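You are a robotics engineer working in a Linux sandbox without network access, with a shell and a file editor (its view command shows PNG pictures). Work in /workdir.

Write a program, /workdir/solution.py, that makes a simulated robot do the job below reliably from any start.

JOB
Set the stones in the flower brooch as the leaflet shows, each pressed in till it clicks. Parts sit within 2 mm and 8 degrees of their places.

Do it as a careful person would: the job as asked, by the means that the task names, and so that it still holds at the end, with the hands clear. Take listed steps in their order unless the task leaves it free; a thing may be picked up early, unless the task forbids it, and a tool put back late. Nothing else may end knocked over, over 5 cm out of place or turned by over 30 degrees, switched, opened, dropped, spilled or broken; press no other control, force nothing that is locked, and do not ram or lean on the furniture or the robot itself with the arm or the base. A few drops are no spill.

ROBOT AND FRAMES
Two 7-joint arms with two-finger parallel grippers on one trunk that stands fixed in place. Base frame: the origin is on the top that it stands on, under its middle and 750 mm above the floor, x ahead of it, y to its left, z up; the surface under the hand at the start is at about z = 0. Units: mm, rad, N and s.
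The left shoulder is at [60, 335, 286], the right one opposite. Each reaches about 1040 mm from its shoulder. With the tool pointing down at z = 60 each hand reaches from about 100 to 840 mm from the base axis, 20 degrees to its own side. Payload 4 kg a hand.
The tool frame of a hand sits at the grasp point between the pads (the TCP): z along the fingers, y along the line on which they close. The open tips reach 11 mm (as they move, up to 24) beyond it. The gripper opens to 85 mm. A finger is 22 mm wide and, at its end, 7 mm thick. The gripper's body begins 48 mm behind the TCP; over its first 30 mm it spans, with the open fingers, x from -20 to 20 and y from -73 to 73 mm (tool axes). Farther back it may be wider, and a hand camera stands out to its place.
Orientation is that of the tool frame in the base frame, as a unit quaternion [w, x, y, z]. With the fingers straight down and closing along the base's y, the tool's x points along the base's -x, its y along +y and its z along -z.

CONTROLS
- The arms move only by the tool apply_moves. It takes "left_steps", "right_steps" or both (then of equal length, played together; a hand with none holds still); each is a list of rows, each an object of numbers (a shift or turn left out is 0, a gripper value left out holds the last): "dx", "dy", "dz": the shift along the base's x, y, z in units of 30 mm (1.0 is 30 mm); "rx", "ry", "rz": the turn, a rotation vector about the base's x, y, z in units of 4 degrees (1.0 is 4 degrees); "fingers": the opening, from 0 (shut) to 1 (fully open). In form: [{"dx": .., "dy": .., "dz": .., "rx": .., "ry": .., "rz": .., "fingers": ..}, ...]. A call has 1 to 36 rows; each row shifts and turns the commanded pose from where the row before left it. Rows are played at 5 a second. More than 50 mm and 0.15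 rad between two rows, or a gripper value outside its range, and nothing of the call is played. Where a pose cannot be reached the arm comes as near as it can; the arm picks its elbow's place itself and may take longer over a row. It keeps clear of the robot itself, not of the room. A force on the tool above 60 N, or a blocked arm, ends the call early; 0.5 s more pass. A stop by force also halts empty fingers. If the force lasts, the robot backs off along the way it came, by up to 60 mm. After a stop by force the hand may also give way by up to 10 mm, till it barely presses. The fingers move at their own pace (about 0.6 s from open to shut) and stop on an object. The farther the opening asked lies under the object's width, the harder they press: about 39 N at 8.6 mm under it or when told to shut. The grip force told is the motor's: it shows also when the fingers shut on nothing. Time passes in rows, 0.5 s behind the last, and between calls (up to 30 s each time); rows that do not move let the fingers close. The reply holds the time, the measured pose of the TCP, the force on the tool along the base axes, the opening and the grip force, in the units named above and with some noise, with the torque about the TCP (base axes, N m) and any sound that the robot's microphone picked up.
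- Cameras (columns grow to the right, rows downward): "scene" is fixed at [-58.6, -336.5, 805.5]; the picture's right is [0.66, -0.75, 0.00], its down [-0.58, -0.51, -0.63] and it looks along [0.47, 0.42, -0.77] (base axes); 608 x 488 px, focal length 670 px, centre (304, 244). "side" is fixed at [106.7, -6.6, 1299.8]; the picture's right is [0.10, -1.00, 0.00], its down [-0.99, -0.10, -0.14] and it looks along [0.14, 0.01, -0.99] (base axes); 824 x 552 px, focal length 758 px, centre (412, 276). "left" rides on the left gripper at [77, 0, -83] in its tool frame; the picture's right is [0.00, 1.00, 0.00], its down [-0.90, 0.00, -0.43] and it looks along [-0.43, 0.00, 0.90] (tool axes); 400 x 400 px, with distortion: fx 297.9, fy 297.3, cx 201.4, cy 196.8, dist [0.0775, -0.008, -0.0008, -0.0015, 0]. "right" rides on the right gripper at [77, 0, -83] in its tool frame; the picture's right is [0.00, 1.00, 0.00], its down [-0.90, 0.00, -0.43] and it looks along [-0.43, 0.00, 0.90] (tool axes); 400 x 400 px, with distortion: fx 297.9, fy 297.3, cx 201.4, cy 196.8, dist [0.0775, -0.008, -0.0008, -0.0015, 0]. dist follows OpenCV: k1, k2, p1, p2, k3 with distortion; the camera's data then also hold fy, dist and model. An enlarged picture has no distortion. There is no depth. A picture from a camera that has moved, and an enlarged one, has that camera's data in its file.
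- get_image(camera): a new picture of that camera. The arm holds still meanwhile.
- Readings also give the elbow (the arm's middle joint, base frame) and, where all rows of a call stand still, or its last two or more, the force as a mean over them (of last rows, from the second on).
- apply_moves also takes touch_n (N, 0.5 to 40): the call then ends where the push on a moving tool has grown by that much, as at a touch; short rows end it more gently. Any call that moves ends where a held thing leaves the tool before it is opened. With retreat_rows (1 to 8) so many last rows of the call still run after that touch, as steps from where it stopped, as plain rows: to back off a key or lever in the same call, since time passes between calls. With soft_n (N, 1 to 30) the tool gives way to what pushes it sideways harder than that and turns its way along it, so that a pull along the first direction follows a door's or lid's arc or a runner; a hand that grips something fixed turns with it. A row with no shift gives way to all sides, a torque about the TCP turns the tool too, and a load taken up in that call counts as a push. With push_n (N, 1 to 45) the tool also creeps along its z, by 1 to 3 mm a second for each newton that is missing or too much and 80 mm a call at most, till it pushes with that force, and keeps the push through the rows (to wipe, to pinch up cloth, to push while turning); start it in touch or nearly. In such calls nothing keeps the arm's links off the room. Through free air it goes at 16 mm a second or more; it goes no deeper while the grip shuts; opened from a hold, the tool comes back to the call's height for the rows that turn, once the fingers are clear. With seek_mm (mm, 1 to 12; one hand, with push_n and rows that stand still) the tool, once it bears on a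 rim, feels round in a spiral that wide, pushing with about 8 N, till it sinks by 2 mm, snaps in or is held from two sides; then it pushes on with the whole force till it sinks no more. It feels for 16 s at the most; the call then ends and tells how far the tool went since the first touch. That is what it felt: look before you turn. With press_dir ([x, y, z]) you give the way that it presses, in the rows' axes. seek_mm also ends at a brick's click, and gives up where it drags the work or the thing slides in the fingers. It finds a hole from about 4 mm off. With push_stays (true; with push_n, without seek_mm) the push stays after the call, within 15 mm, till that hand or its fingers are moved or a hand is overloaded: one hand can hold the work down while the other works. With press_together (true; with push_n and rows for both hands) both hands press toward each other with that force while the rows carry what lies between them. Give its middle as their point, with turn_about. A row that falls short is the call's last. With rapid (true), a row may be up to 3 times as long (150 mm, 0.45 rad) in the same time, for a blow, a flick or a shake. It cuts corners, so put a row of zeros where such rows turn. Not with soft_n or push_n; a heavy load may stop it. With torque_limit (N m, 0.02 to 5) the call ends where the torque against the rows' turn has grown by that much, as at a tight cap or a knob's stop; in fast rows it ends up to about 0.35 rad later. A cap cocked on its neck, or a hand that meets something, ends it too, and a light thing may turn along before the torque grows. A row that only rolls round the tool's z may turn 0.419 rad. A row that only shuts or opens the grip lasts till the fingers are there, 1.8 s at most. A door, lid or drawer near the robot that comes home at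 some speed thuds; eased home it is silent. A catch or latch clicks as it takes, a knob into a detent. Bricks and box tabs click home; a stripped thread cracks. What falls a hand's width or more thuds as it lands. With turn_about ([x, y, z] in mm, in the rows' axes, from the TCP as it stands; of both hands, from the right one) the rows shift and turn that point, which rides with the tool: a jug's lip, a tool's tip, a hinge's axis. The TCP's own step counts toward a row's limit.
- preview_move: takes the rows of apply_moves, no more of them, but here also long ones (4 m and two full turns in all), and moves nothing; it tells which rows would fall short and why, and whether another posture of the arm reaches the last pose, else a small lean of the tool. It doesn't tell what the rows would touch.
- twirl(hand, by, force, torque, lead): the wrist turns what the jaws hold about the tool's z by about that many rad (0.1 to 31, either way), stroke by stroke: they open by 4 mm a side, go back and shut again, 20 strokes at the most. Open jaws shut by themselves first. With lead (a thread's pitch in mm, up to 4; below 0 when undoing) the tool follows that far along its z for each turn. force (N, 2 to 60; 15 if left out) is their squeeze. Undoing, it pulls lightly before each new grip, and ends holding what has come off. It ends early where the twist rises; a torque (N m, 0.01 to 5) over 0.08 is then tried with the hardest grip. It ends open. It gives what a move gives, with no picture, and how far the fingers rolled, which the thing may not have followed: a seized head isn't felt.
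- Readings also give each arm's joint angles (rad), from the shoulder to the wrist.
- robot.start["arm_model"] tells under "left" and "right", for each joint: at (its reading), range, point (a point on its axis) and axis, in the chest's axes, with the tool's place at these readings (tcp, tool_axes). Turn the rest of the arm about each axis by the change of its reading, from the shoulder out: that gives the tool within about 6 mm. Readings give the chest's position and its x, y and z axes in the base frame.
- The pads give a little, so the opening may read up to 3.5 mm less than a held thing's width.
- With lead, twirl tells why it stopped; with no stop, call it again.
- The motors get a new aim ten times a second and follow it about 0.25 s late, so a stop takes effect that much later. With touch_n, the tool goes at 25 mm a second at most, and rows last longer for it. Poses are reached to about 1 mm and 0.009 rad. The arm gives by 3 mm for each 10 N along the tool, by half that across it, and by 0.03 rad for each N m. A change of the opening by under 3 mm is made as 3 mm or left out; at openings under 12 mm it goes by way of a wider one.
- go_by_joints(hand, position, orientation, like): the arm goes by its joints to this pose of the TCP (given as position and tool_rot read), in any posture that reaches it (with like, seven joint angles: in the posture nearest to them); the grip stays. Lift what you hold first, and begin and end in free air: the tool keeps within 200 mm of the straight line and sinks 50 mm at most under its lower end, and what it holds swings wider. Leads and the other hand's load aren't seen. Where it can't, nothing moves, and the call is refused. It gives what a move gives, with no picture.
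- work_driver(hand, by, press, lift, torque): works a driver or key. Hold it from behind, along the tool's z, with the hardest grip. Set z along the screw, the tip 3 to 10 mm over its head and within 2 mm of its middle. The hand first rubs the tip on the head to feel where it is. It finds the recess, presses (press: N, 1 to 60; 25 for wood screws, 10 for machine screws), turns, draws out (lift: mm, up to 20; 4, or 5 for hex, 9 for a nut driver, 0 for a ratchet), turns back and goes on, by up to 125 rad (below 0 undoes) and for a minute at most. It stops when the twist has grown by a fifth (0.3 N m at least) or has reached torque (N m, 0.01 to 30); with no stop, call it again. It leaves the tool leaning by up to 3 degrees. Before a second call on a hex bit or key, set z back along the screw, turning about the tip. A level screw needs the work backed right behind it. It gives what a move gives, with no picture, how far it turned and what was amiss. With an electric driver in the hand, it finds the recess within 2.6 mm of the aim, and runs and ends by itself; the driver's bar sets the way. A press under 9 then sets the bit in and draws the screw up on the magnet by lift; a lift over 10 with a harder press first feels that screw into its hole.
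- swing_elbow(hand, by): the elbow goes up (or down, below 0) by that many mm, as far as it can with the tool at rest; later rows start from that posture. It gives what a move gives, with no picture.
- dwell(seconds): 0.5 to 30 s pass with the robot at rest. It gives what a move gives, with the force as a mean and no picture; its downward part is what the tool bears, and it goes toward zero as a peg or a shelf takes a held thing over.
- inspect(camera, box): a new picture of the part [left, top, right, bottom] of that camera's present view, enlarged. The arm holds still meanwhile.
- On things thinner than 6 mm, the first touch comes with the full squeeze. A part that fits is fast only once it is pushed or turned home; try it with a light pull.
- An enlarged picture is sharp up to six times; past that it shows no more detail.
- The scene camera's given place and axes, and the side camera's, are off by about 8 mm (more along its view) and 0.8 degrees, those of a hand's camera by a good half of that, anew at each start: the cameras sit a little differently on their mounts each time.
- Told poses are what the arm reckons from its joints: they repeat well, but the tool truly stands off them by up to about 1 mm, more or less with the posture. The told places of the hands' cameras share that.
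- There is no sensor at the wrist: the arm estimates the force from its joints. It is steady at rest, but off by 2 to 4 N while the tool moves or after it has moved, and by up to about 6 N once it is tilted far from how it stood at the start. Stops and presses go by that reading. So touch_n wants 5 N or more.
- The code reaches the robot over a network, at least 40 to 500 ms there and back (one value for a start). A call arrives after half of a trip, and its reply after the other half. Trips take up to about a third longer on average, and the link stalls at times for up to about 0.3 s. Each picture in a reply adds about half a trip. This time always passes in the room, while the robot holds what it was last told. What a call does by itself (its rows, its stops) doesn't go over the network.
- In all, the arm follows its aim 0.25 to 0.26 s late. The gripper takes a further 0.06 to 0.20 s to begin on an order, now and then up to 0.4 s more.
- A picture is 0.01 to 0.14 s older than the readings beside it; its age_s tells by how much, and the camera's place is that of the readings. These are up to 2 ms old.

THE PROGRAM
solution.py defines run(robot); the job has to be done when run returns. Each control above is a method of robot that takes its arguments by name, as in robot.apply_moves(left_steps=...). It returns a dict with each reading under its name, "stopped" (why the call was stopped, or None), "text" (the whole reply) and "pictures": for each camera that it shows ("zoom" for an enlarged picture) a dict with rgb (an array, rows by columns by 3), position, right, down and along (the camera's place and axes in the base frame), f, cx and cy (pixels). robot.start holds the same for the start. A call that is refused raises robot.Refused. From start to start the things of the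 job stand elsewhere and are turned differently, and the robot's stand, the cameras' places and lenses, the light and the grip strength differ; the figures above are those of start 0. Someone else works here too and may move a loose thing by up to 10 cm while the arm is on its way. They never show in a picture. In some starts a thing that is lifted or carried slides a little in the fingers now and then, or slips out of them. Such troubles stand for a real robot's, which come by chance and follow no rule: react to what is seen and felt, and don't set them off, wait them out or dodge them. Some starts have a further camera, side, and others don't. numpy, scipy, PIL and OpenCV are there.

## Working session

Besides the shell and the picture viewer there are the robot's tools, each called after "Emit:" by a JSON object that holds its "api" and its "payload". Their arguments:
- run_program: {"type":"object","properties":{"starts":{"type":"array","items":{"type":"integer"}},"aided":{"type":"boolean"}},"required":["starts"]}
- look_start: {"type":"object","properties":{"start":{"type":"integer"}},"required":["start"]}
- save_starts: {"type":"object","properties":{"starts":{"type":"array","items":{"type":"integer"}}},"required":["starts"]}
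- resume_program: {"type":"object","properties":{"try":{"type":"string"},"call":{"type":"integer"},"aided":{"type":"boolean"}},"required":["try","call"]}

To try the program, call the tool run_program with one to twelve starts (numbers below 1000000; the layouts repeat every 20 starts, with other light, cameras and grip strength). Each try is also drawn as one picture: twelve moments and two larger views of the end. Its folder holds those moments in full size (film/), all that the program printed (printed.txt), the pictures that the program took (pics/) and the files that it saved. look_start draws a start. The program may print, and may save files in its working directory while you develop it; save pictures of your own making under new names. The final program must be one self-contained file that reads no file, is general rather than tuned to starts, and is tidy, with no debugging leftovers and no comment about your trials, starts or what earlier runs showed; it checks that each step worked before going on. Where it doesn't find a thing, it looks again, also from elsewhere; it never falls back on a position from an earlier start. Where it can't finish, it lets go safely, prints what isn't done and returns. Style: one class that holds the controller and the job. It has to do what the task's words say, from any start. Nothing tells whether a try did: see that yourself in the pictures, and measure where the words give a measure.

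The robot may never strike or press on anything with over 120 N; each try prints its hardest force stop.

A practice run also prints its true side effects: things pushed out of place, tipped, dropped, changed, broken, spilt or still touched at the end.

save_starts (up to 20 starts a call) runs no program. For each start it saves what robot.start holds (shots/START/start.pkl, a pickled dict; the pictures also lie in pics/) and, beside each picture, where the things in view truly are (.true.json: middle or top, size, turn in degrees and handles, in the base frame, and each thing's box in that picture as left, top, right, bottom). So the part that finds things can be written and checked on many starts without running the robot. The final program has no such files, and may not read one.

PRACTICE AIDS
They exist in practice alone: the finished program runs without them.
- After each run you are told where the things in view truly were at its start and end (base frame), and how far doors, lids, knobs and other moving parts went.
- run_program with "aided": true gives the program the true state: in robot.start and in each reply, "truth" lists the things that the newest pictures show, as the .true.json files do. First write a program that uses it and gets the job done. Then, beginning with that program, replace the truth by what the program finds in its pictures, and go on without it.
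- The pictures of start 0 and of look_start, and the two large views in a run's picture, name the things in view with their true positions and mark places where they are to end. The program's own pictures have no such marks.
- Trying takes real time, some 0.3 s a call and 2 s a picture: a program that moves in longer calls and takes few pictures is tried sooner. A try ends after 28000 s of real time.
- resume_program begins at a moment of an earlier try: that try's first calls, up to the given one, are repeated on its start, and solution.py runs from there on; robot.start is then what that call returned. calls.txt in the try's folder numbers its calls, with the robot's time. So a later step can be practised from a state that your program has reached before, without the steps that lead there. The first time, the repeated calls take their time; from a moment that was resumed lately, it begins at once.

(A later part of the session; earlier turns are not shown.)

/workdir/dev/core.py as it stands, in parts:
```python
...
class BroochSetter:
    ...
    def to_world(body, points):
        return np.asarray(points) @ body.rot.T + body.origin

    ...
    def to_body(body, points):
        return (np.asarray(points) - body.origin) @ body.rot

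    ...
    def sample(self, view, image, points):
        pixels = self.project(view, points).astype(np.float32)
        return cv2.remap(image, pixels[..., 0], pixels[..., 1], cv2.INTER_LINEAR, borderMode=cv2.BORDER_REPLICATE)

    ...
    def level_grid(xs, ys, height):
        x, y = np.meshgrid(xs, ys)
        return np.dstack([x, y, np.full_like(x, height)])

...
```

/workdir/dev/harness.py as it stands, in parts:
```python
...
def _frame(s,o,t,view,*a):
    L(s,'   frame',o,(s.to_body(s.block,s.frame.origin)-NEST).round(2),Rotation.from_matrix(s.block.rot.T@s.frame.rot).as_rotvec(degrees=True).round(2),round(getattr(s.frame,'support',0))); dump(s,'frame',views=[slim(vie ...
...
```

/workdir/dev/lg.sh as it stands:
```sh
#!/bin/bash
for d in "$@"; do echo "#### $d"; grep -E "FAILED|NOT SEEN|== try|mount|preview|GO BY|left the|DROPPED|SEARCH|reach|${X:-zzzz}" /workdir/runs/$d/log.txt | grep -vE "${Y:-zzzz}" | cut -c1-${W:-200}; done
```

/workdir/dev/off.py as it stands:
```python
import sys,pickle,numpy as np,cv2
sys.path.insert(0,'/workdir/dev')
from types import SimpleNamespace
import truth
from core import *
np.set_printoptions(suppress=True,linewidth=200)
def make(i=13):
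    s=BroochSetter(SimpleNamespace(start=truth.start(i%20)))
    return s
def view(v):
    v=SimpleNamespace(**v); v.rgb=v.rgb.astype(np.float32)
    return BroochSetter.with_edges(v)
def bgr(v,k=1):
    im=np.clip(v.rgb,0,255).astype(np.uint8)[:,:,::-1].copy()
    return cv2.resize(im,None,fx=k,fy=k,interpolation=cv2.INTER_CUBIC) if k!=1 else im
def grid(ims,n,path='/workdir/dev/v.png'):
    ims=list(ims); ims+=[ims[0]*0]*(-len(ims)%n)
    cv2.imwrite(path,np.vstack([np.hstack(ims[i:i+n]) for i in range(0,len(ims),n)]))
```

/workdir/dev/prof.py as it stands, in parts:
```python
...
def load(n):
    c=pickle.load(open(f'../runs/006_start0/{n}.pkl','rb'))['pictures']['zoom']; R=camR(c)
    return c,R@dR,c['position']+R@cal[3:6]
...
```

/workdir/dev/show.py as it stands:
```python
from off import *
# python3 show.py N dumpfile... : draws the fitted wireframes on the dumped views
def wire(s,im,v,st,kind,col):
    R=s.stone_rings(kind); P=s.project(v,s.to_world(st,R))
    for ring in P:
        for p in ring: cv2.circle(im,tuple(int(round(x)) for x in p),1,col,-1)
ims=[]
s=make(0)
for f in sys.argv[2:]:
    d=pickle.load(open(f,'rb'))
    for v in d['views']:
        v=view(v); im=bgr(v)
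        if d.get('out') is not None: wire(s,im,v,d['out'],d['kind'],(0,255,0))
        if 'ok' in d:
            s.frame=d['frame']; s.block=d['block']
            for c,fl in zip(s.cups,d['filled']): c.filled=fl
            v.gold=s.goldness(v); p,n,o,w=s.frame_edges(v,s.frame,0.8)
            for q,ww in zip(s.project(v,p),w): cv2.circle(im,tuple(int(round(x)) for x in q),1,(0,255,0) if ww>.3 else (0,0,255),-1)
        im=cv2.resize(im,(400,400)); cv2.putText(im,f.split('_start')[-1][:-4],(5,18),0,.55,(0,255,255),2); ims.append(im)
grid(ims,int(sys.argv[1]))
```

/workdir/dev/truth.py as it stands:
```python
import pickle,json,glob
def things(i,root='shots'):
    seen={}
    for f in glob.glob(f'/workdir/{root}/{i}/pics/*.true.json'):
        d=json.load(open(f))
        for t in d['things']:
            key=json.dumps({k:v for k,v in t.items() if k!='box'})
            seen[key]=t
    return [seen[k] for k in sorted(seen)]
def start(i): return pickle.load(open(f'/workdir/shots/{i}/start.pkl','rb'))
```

```bash
cd /workdir/dev && Y="mount" ./lg.sh 013_start4 013_start10; grep -c WOUND ../runs/013_start*/joints.txt
```

```text
#### 013_start4
[3] GO BY JOINTS left
[6] GO BY JOINTS right
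[89] == try 0 pink True filled t=154
[107] DROPPED pink [235.  70.  59. 150.   0.]
[109] == try 1 pink False  t=192
[123] == try 1 pink True filled t=220
[152] == try 2 pink True filled t=264
[183] == try 3 purple True filled t=315
[200] DROPPED purple [ 236.   39.   67. -150.    0.]
[202] == try 4 purple False  t=343
[209] EXAMINE FAILED purple [240.  41.  35.] -1.0
[209] == try 4 purple False  t=352
[228] == try 4 purple True  t=394
[246] == try 4 purple True  t=431
[275] == try 4 purple True filled t=475
[293] == try 5 purple True  t=511
[322] == try 5 purple True filled t=555
[339] DROPPED amber [ 257.   41.   69. -119.    0.]
[341] == try 6 amber False  t=583
[359] == try 6 amber True  t=612
[376] DROPPED amber [265.  46.  67.   1.   0.]
[378] == try 6 amber False  t=640
[396] == try 6 amber True  t=673
[413] DROPPED amber [ 255.   49.   68. -119.    0.]
[415] == try 6 amber False  t=700
[422] EXAMINE FAILED amber [255.  50.  35.] -1.0
[422] == try 6 amber False  t=706
[446] == try 6 amber True  t=755
[465]      apply_moves ['stopped in row 5 (left hand): the held thing left the tool; the commanded pose is now the measured one']
[465]   INSERT FAILED 15.6
[467] == try 6 amber False  t=784
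[480] == try 6 amber True filled t=804
[498] == try 7 green True  t=846
[515] DROPPED green [203.  23.  57.  90.   0.]
[517] == try 7 green False  t=884
[524] EXAMINE FAILED green [203.  23.  35.] -1.0
[524] == try 7 green False  t=890
[539]      apply_moves ['stopped in row 5 (right hand): the held thing left the tool; the commanded pose is now the measured one']
[539] MOVE FAILED right [ 189.6   33.7   58.  -203.3  -30. ] at [ 190.4   33.2   58.5 -203.3  -30.1] [0.642, 0.67, -0.234, 1.965, -0.517, 0.766, -0.827]
[541]   pick FAILED 29.2 0.0
[541] == try 7 green False  t=941
[556]   pick FAILED 28.4 0.0
[556] == try 7 green False  t=970
[569] MOVE FAILED right [ 218.4   35.9   79.4 -182.3  -44.7] at [ 216.4   35.5   76.3 -182.1  -44.9] [0.599, 0.904, -0.234, 1.545, -0.384, 1.292, -0.618]
[569]   pick FAILED 27.2 0.2
[569] == try 7 green False  t=998
[582]   pick FAILED 27.2 0.1
[582] == try 7 green False  t=1026
[605] SEARCH BLOCK green mid [182.6  36.4  37.7] tilt 144 yaw 14 low 27.8 merit 23/0.00 | truth [[182.0, 37.0, 37.0], 15.0, 145]
[611]   pick FAILED 27.2 0.0
[611] == try 7 green False  t=1088
[629] == try 7 green True  t=1132
[658] == try 7 green True filled t=1185
#### 013_start10
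[3] GO BY JOINTS left
[6] GO BY JOINTS right
[68]   pick FAILED 27.7 0.0
[68] == try 0 pink False  t=114
[97] == try 0 pink True filled t=162
[114] DROPPED pink [279.  56.  63. 150.   0.]
[116] == try 1 pink False  t=196
[147] == try 1 pink True filled t=247
[151] EXAMINE FAILED pink [351. -24.  18.] 0.25
[151] == try 2 pink False  t=251
[172]      apply_moves ['stopped in row 8 (right hand): the held thing left the tool; the commanded pose is now the measured one']
[172] MOVE FAILED right [304.5 -11.7  72.  -90.    0. ] at [303.9 -11.8  71.6 -89.8  -0.3] [0.82, 0.522, -0.134, 1.955, 0.115, 0.674, 0.546]
[172] TRAVEL FAILED right [304.5 -11.7  72.  -90.    0. ] from [303.9 -11.8  71.6 -89.8  -0.3]
[172]   INSERT FAILED 13.3
[174] == try 2 pink False  t=296
[178] EXAMINE FAILED pink [304. -12.  19.] -1.0
[178] == try 2 pink False  t=302
[212] == try 2 pink True filled t=364
[242] == try 3 purple True filled t=418
[259] DROPPED purple [289.  26.  70.  31.   0.]
[261] == try 4 purple False  t=450
[268] EXAMINE FAILED purple [292.  28.  35.] -1.0
[268] == try 4 purple False  t=457
[282] SEARCH BLOCK None
[313] == try 4 purple True filled t=540
[326] SEARCH BLOCK None
[340] SEARCH BLOCK None
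[354] SEARCH BLOCK None
[368] SEARCH BLOCK None
../runs/013_start10/joints.txt:2
../runs/013_start4/joints.txt:2
```

```bash
cd /workdir/dev && sed -n '/^\[242\]/,/^\[313\]/p' ../runs/013_start10/log.txt | cut -c1-200 | head -30; sed -n '/^\[151\]/,/^\[195\]/p' ../runs/013_start10/log.txt | cut -c1-200; ls ../runs/013_start10/pics | sed -n '1,400p' | tr '\n' ' ' | cut -c1-1500; cat mont.py
```

```text
[242] == try 3 purple True filled t=418
[249] pose purple mid [427.  152.3  18. ] tilt 0 yaw 2 low 11.7 merit 77/0.70 | truth [[425.0, 153.0, 18.0], -28.0, 0] 2.6s
[250]   plan ('left', [423.6, 150.1, 16.2, 32.3, 0.0], 28.0, 'SET', [279.9, 33.6, 36.9, 30.8, 0.0], 0.0) 0.1s
[253]    pre shift [-0.11  0.03  0.03] purple mid [426.9 152.3  18.2] tilt 0 yaw 2 low 12.0 merit 81/0.67 | truth [[425.0, 153.0, 18.0], -28.0, 0]
[254]      feel 8.0 left 0.0 off [-0.01 -0.09  0.15] z 16.4 [-1.4, 0.5, 0.4]
[256]   pick [-4.04  0.    4.48] 18.0 27.1
[259] DROPPED purple [289.  26.  70.  31.   0.]
[261]      apply_moves ['heard: thud, thud']
[261] == try 4 purple False  t=450
[268] pose purple mid [284.1  35.2  34.8] tilt 144 yaw -158 low 26.7 merit 11/0.00 | truth [[307.0, 22.0, 37.0], -90.0, 0] 2.1s
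[268] EXAMINE FAILED purple [292.  28.  35.] -1.0
[268] == try 4 purple False  t=457
[273] survey ('left', 0) green[476 -66] green[478 117] green[ 169 -148] purple[189 215] amber[279 243] green[479 101] green[479 -80]
[278] survey ('right', 0) green[477 -66] green[477 117] green[ 168 -149] purple[189 215] amber[279 243] green[479 101] green[479 -80]
[282] SEARCH BLOCK None
[289] pose purple mid [187.1 215.8  18.2] tilt 0 yaw 19 low 11.9 merit 101/0.84 | truth [[188.0, 217.0, 18.0], -131.0, 0] 2.0s
[290]   plan ('right', [191.0, 215.1, 16.3, -10.9, 0.0], 28.0, 'SET', [277.2, 34.2, 37.3, -149.2, 0.0], 0.0) 0.1s
[293]    pre shift [-0.05 -0.22  0.06] purple mid [187.1 215.6  18.3] tilt 0 yaw 19 low 12.0 merit 104/0.84 | truth [[188.0, 217.0, 18.0], -131.0, 0]
[294]      feel 8.0 left 0.0 off [ 0.02 -0.2  -0.29] z 16.0 [-0.1, 2.0, 2.8]
[296]   pick [4.09 0.01 3.98] 18.0 26.7
[298]    frame True [ 1.44  1.36 -0.02] [-0.03  0.05  0.82] 136
[299]    grip shift [-1.21 -0.46  0.67] purple mid [253.5  20.7  74.6] tilt 0 yaw -119 low 68.3 merit 90/0.80 | truth [[255.0, 21.0, 73.0], 91.0, 0]
[301]      feel 8.0 left 0.0 off [-0.49  0.26  0.02] z 42.2 [-0.2, 2.9, 2.9]
[302]      feel 6.0 left 5.3 off [-0.42  0.08  5.32] z 37.0 [-0.5, 0.5, 2.2]
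[305]    cup [-0.7 -0.1 -0.2] purple mid [279.5  35.5  39.1] tilt 0 yaw 91 low 32.8 merit 84/0.70 | truth [[281.0, 36.0, 39.0], 91.0, 0] 
[308]      feel 8.0 left 0.0 off [-0.48 -0.11 -0.29] z 47.7 [-0.7, 1.4, 2.8]
[309]      feel 24.0 left 21.2 off [ 0.69  0.53 21.21] z 44.7 [0.0, -0.3, 3.3]
[311]      apply_moves ['heard: snap']
[311]      feel 34.0 left 20.1 off [ 0.61  0.65 20.11] z 43.6 [-2.4, -0.1, 3.7]
[313] == try 4 purple True filled t=540
[151] EXAMINE FAILED pink [351. -24.  18.] 0.25
[151] == try 2 pink False  t=251
[156] survey ('left', 0) purple[426 152] purple[250 -67] green[478 -65] green[476 117] green[ 169 -147] purple[189 215] amber[279 243] green[479 100] green[480 -80] pink[ 380 -118]
[164] pose pink mid [ 378.  -118.3   19. ] tilt 0 yaw 28 low 12.7 merit 96/0.82 | truth [[379.0, -117.0, 18.0], -32.0, 0] 2.8s
[165]   plan ('right', [378.0, -118.3, 16.5, -92.3, 0.0], 28.0, 'SET', [304.5, 21.1, 37.2, -90.0, 0.0], 0.0) 0.1s
[168]    pre shift [-0.27 -0.21  0.17] pink mid [ 377.7 -118.5   18.6] tilt 0 yaw 28 low 12.4 merit 111/0.92 | truth [[379.0, -117.0, 18.0], -32.0, 0]
[169]      feel 8.0 left 0.0 off [ 0.41  0.05 -0.41] z 16.1 [0.2, 0.8, 3.5]
[171]   pick [-0.06 -0.    3.89] 18.0 27.1
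[172]      apply_moves ['stopped in row 8 (right hand): the held thing left the tool; the commanded pose is now the measured one']
[172] MOVE FAILED right [304.5 -11.7  72.  -90.    0. ] at [303.9 -11.8  71.6 -89.8  -0.3] [0.82, 0.522, -0.134, 1.955, 0.115, 0.674, 0.546]
[172] TRAVEL FAILED right [304.5 -11.7  72.  -90.    0. ] from [303.9 -11.8  71.6 -89.8  -0.3]
[172]   INSERT FAILED 13.3
[174] == try 2 pink False  t=296
[178] EXAMINE FAILED pink [304. -12.  19.] -1.0
[178] == try 2 pink False  t=302
[183] survey ('right', 0) purple[422 152] purple[248 -66] green[476 -66] green[478 117] green[ 169 -148] purple[189 215] amber[279 243] green[479 100] green[480 -80] pink[319 -32]
[190] pose pink mid [319.3 -33.   18.9] tilt 0 yaw 7 low 12.6 merit 95/0.84 | truth [[321.0, -32.0, 18.0], -82.0, 0] 2.2s
[191]   plan ('right', [319.3, -32.9, 16.5, -82.5, 0.0], 28.0, 'SET', [304.5, 21.1, 37.2, -90.0, 0.0], 0.0) 0.1s
[194]    pre shift [-0.23  0.06  0.03] pink mid [319.1 -32.9  18.5] tilt 0 yaw 7 low 12.2 merit 116/0.96 | truth [[321.0, -32.0, 18.0], -82.0, 0]
[195]      feel 8.0 left 0.0 off [ 0.33 -0.1  -0.58] z 15.9 [-1.9, -0.4, 1.0]
000_left.json 000_left.png 000_right.json 000_right.png 000_scene.json 000_scene.png 000_side.json 000_side.png 010_zoom.json 010_zoom.png 014_zoom.json 014_zoom.png 017_zoom.json 017_zoom.png 021_zoom.json 021_zoom.png 024_zoom.json 024_zoom.png 028_zoom.json 028_zoom.png 032_zoom.json 032_zoom.png 036_zoom.json 036_zoom.png 038_zoom.json 038_zoom.png 042_zoom.json 042_zoom.png 046_zoom.json 046_zoom.png 049_zoom.json 049_zoom.png 053_zoom.json 053_zoom.png 056_zoom.json 056_zoom.png 060_zoom.json 060_zoom.png 064_zoom.json 064_zoom.png 068_zoom.json 068_zoom.png 070_zoom.json 070_zoom.png 075_zoom.json 075_zoom.png 076_zoom.json 076_zoom.png 078_zoom.json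 078_zoom.png 084_zoom.json 084_zoom.png 088_zoom.json 088_zoom.png 089_zoom.json 089_zoom.png 092_zoom.json 092_zoom.png 097_zoom.json 097_zoom.png 103_zoom.json 103_zoom.png 104_zoom.json 104_zoom.png 111_zoom.json 111_zoom.png 123_zoom.json 123_zoom.png 124_zoom.json 124_zoom.png 126_zoom.json 126_zoom.png 131_zoom.json 131_zoom.png 145_zoom.json 145_zoom.png 146_zoom.json 146_zoom.png 148_zoom.json 148_zoom.png 153_zoom.json 153_zoom.png 159_zoom.json 159_zoom.png 160_zoom.json 160_zoom.png 166_zoom.json 166_zoom.png 180_zoom.json 180_zoom.png 184_zoom.json 184_zoom.png 186_zoom.json 186_zoom.png 191_zoom.json 191_zoom.png 192_zoom.json 192_zoom.png 195_zoom.json 195_zoom.png 199_zoom.json 199_zoom.png 210_zoom.json 210_zoom.png 214_zoom.json 214_zoom.png 216_zoom.json 216_zoom.png 220_zoom.json 220_zoom.png 221_zoom.js
import cv2,numpy as np,sys
d=sys.argv[1]; names=sys.argv[3:]; n=int(sys.argv[2])
a=[]
for x in names:
    im=cv2.imread(f'{d}/{x}' if x.endswith('.png') else f'{d}/{x}.png'); im=cv2.resize(im,(400,400)) if im is not None else np.zeros((400,400,3),np.uint8)
    cv2.putText(im,x.split('/')[-1],(5,20),0,.6,(0,255,255),2); a.append(im)
a+=[a[0]*0]*(-len(a)%n)
cv2.imwrite('/workdir/dev/v.png',np.vstack([np.hstack(a[i:i+n]) for i in range(0,len(a),n)]))
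```

View /workdir/runs/013_start10/film.png

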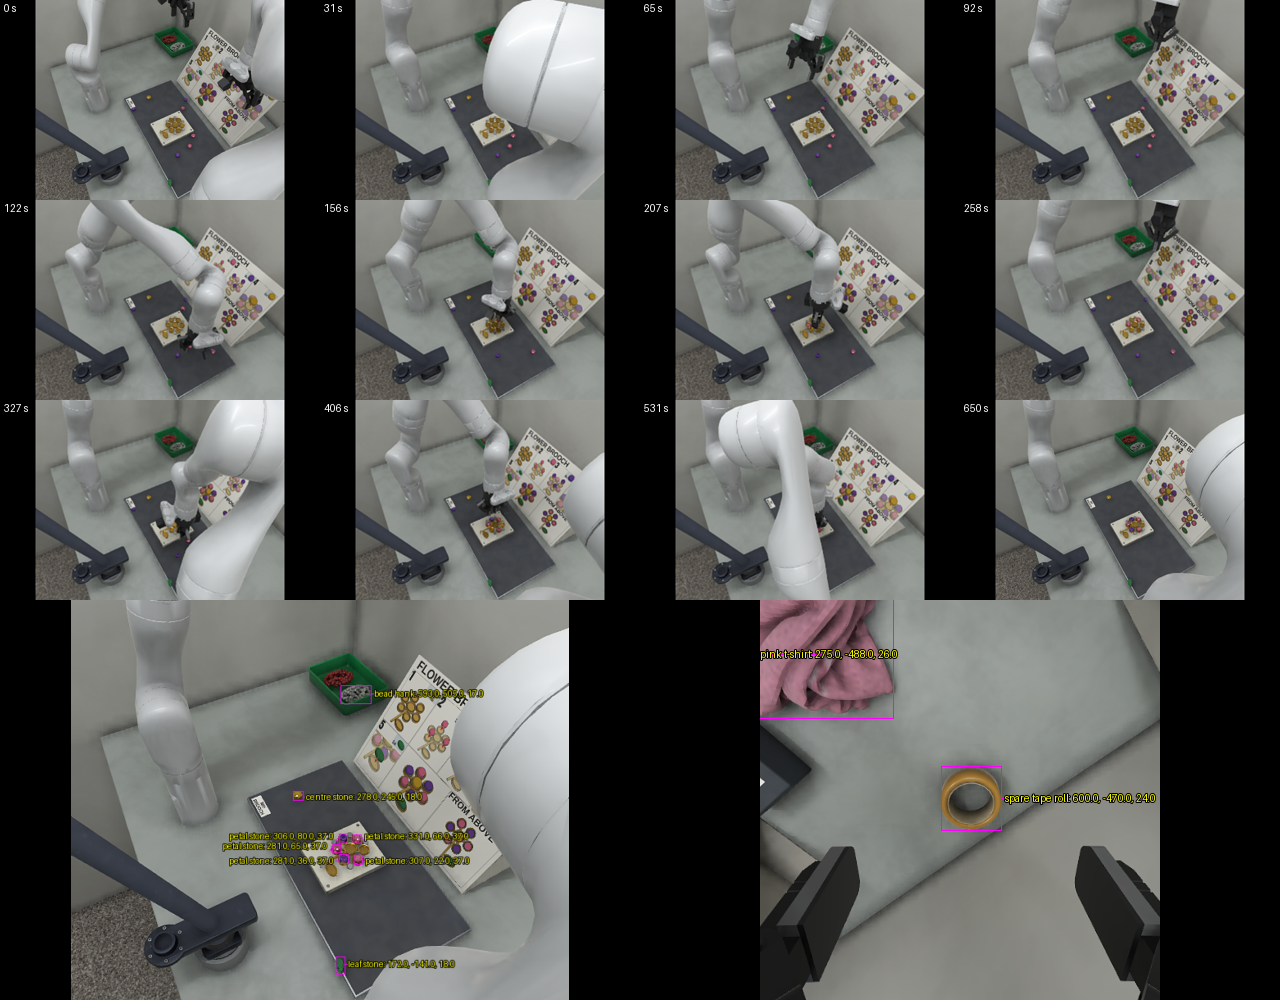

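```bash
cd /workdir/dev && sed -n '/^\[515\]/,/^\[629\]/p' ../runs/013_start4/log.txt | grep -v survey | cut -c1-190; sed -n '/^\[341\]/,/^\[480\]/p' ../runs/013_start4/log.txt | grep -E "pose|plan|survey|SEARCH" | cut -c1-200; ls ../runs/013_start4/d0[3-6]*_{pose,block}.pkl | xargs -n1 basename | tr '\n' ' '
```

```text
[515] DROPPED green [203.  23.  57.  90.   0.]
[517] == try 7 green False  t=884
[524] pose green mid [200.6  29.8  34.8] tilt 119 yaw 85 low 26.6 merit 10/0.49 | truth [[184.0, 37.0, 37.0], 52.0, 115] 11.1s
[524] EXAMINE FAILED green [203.  23.  35.] -1.0
[524] == try 7 green False  t=890
[532] pose green mid [184.4  35.9  37.5] tilt 116 yaw 52 low 28.3 merit 48/0.88 | truth [[184.0, 37.0, 37.0], 52.0, 115] 9.4s
[533]   plan ('right', [179.4, 38.1, 36.8, -203.3, -30.0], 35.4, 'PUT', [211.0, 154.2, 20.6, -195.0, 52.0], 12.2) 1.5s
[536]    pre shift [ 0.29 -0.14 -0.39] green mid [184.6  35.8  36.9] tilt 115 yaw 52 low 27.7 merit 77/0.66 | truth [[184.0, 37.0, 37.0], 52.0, 115]
[537]      feel 8.0 left 0.0 off [-0.23 -0.63 -0.7 ] z 35.7 [0.0, -0.9, 1.9]
[539]      apply_moves ['stopped in row 5 (right hand): the held thing left the tool; the commanded pose is now the measured one']
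[539] MOVE FAILED right [ 189.6   33.7   58.  -203.3  -30. ] at [ 190.4   33.2   58.5 -203.3  -30.1] [0.642, 0.67, -0.234, 1.965, -0.517, 0.766, -0.827]
[541]   pick FAILED 29.2 0.0
[541] == try 7 green False  t=941
[548] pose green mid [185.4  36.6  37.9] tilt 119 yaw 42 low 28.0 merit 64/0.75 | truth [[184.0, 37.0, 38.0], 42.0, 119] 9.7s
[549]   plan ('right', [180.7, 39.2, 37.5, -209.9, -30.0], 34.4, 'PUT', [211.0, 154.2, 20.6, -195.0, 52.0], 14.7) 1.6s
[552]    pre shift [-0.06 -0.21 -0.07] green mid [185.3  36.4  37.9] tilt 119 yaw 42 low 27.9 merit 78/0.63 | truth [[184.0, 37.0, 38.0], 42.0, 119]
[553]      feel 8.0 left 0.0 off [ 0.06  0.11 -0.37] z 37.1 [0.8, -0.8, 1.8]
[556]   pick FAILED 28.4 0.0
[556] == try 7 green False  t=970
[563] pose green mid [183.5  36.3  37.9] tilt 143 yaw 14 low 27.9 merit 45/0.72 | truth [[182.0, 37.0, 37.0], 14.0, 143] 9.6s
[564]   plan ('right', [177.0, 36.7, 37.7, -181.9, -45.0], 27.4, 'PUT', [251.1, 189.2, 20.6, -180.0, 52.0], 14.2) 1.6s
[567]    pre shift [ 0.21  0.07 -0.72] green mid [183.7  36.4  37.2] tilt 143 yaw 14 low 27.2 merit 71/0.55 | truth [[182.0, 37.0, 37.0], 14.0, 143]
[568]      feel 8.0 left 3.0 off [1.63 0.73 2.46] z 39.4 [2.7, -3.1, 6.0]
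[569] MOVE FAILED right [ 218.4   35.9   79.4 -182.3  -44.7] at [ 216.4   35.5   76.3 -182.1  -44.9] [0.599, 0.904, -0.234, 1.545, -0.384, 1.292, -0.618]
[569]   pick FAILED 27.2 0.2
[569] == try 7 green False  t=998
[576] pose green mid [183.3  36.6  37.8] tilt 145 yaw 14 low 27.9 merit 35/0.00 | truth [[182.0, 37.0, 37.0], 14.0, 144] 9.7s
[577]   plan ('right', [176.9, 36.9, 37.6, -181.0, -45.0], 27.2, 'PUT', [251.1, 189.2, 20.6, -180.0, 52.0], 14.3) 1.7s
[580]    pre shift [ 0.24 -0.26 -0.69] green mid [183.6  36.3  37.2] tilt 144 yaw 14 low 27.3 merit 65/0.55 | truth [[182.0, 37.0, 37.0], 14.0, 144]
[581]      feel 8.0 left 3.4 off [2.1  0.01 2.73] z 39.6 [0.6, -1.2, 0.9]
[582]   pick FAILED 27.2 0.1
[582] == try 7 green False  t=1026
[605] pose green mid [182.6  36.4  37.2] tilt 144 yaw 14 low 27.3 merit 23/0.00 | truth [[182.0, 37.0, 37.0], 15.0, 145] 10.9s
[605] SEARCH BLOCK green mid [182.6  36.4  37.7] tilt 144 yaw 14 low 27.8 merit 23/0.00 | truth [[182.0, 37.0, 37.0], 15.0, 145]
[606]   plan ('right', [176.1, 36.8, 37.4, -181.0, -45.0], 27.4, 'PUT', [211.0, 154.2, 20.6, -195.0, 52.0], 15.0) 1.9s
[609]    pre shift [ 0.41  0.13 -1.07] green mid [183.   36.6  36.6] tilt 144 yaw 14 low 26.7 merit 51/0.45 | truth [[182.0, 37.0, 37.0], 15.0, 145]
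[610]      feel 8.0 left 4.2 off [2.7  0.5  3.19] z 39.5 [0.0, -1.6, 1.8]
[611]   pick FAILED 27.2 0.0
[611] == try 7 green False  t=1088
[618] pose green mid [182.7  36.2  37.2] tilt 146 yaw 15 low 27.5 merit 41/0.85 | truth [[182.0, 37.0, 37.0], 15.0, 146] 11.0s
[619]   plan ('right', [176.3, 36.4, 37.4, -179.8, -45.0], 27.2, 'PUT', [291.1, 189.2, 20.6, -180.0, 52.0], 15.1) 1.9s
[622]    pre shift [ 0.31 -0.   -0.93] green mid [183.   36.2  36.7] tilt 146 yaw 15 low 26.9 merit 67/0.58 | truth [[182.0, 37.0, 37.0], 15.0, 146]
[623]      feel 8.0 left 0.0 off [-0.22  1.6   0.96] z 37.4 [2.9, 0.8, 3.4]
[625]   pick [-0.87 -0.94 -5.42] 16.8 22.9
[627]      feel 6.0 left 6.3 off [-0.26 -0.86  6.26] z 22.9 [-0.2, -1.3, 3.1]
[629] == try 7 green True  t=1132
[348] pose amber mid [259.8  40.8  45.3] tilt 0 yaw 18 low 38.9 merit 87/0.71 | truth [[259.0, 41.0, 45.0], 78.0, 0] 2.1s
[349]   plan ('right', [252.9, 47.0, 45.7, -42.2, 30.0], 32.0, 'PUT', [211.0, 154.2, 18.8, -45.0, 30.0], 4.2) 1.2s
[366] pose amber mid [217.9 147.4  19.1] tilt 0 yaw 24 low 12.8 merit 90/0.73 | truth [[217.0, 148.0, 18.0], 84.0, 0] 2.1s
[367]   plan ('right', [217.9, 147.4, 17.5, -6.1, 0.0], 32.0, 'SET', [258.3, 50.2, 40.9, 0.6, 0.0], 0.0) 0.1s
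[385] pose amber mid [265.6  43.4  45.3] tilt 0 yaw 0 low 39.0 merit 81/0.61 | truth [[265.0, 44.0, 45.0], 90.0, 0] 2.2s
[386]   plan ('right', [274.6, 45.8, 45.8, -165.0, 30.0], 31.3, 'PUT', [291.0, 154.2, 18.8, -165.0, 30.0], 4.2) 1.2s
[403] pose amber mid [282.3 151.3  18.6] tilt 0 yaw -1 low 12.3 merit 101/0.84 | truth [[281.0, 152.0, 18.0], 89.0, 0] 2.1s
[404]   plan ('right', [282.3, 151.3, 17.4, -120.8, 0.0], 32.0, 'SET', [258.3, 50.2, 40.9, -119.4, 0.0], 0.0) 0.1s
[422] pose amber mid [262.7  54.4  41.4] tilt 106 yaw -56 low 30.6 merit 11/0.47 | truth [[283.0, 65.0, 37.0], -60.0, 0] 2.1s
[427] survey ('right', 0) green[446   1] green[  16 -106] amber[361  81]
[435] pose amber mid [358.6  79.4  24. ] tilt 90 yaw -12 low 13.0 merit 79/0.75 | truth [[359.0, 79.0, 23.0], 168.0, 90] 2.1s
[436]   plan ('left', [360.0, 86.4, 21.8, 78.3, -45.0], 31.9, 'PUT', [290.0, -54.2, 15.6, 60.0, 20.0], 3.1) 2.1s
[453] pose amber mid [292.7 -52.4  18.3] tilt 0 yaw 30 low 12.0 merit 74/0.61 | truth [[293.0, -53.0, 18.0], 150.0, 0] 2.6s
[454]   plan ('left', [292.7, -52.4, 17.3, 120.3, 0.0], 32.0, 'SET', [256.9, 51.6, 40.7, 120.8, 0.0], 0.0) 0.1s
[465]      apply_moves ['stopped in row 5 (left hand): the held thing left the tool; the commanded pose is now the measured one']
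[474] pose amber mid [257.2  51.6  41.8] tilt 0 yaw 3 low 35.4 merit 71/0.59 | truth [[258.0, 51.0, 42.0], 152.0, 0] 2.1s
d0300_pose.pkl d0329_pose.pkl d0348_pose.pkl d0366_pose.pkl d0385_pose.pkl d0403_pose.pkl d0422_pose.pkl d0435_pose.pkl d0453_pose.pkl d0474_pose.pkl d0487_pose.pkl d0505_pose.pkl d0524_pose.pkl d0532_pose.pkl d0548_pose.pkl d0563_pose.pkl d0576_pose.pkl d0597_block.pkl d0605_pose.pkl d0618_pose.pkl d0636_pose.pkl 
```

```bash
cd /workdir/dev && R=../runs/013_start4; python3 show.py 4 $R/d0532_pose.pkl $R/d0563_pose.pkl $R/d0597_block.pkl ../runs/013_start10/d0282_block.pkl $R/d0348_pose.pkl $R/d0422_pose.pkl $R/d0567_pre.pkl $R/d0622_pre.pkl
```

```text
(no output)
```

View /workdir/dev/v.png

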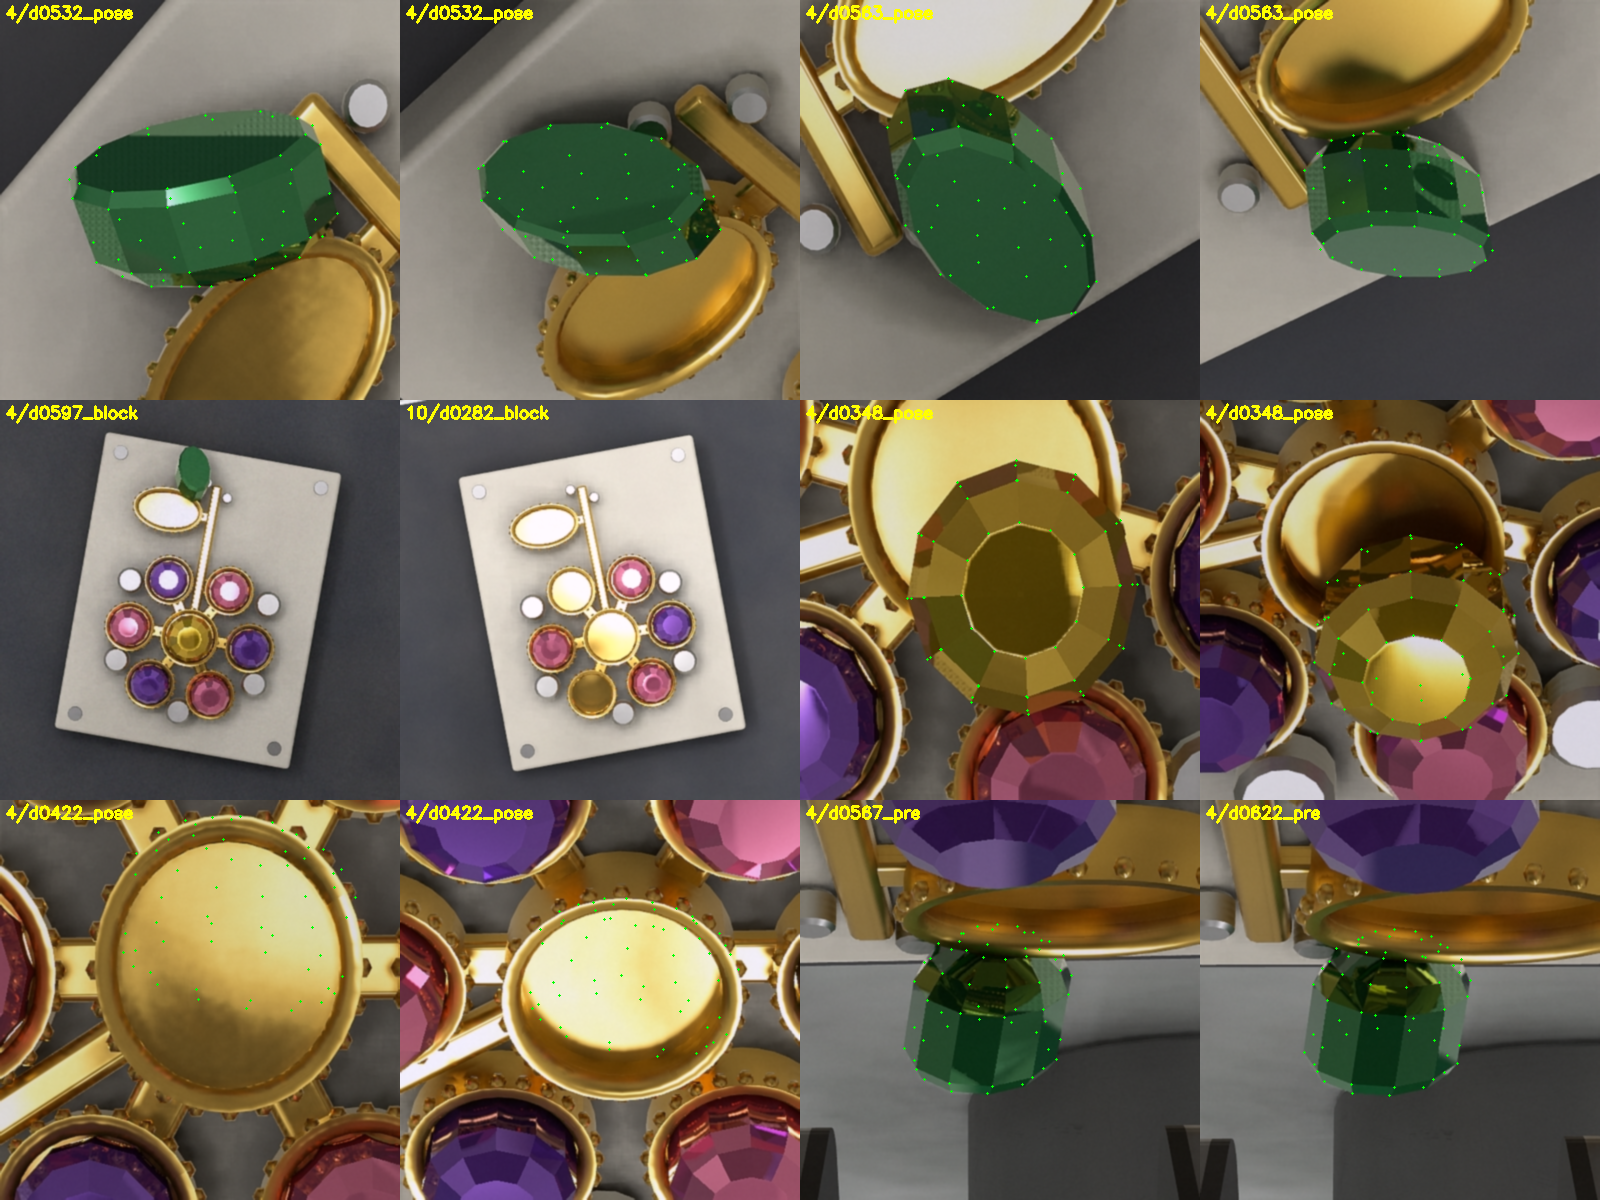

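```bash
cd /workdir/dev && python3 - <<'EOF'
from off import *
import glob
s=make(0); ims=[]
fs=['../runs/013_start10/d0282_block.pkl']+[sorted(glob.glob('../runs/013_start4/*_frame.pkl'))[k] for k in (0,-1)]
for f in fs:
    d=pickle.load(open(f,'rb')); v=view(d['views'][0]); fr=d['frame']
    g=s.to_world(fr,s.level_grid(np.arange(-90,60,0.25),np.arange(-60,60,0.25),5.0))
    im=np.clip(s.sample(v,v.rgb,g),0,255).astype(np.uint8)[:,:,::-1].copy()
    for x in range(-90,60,10): cv2.line(im,((x+90)*4,0),((x+90)*4,480),(0,0,255) if x==0 else (255,128,0),1)
    for y in range(-60,60,10): cv2.line(im,(0,(y+60)*4),(600,(y+60)*4),(0,0,255) if y==0 else (255,128,0),1)
    ims.append(im); print(s.to_body(fr,v.eye).round())
grid(ims,3)
EOF
```

```text
[-15.  -6. 400.]
[ 33.  16. 162.]
[-18.  22. 162.]
```

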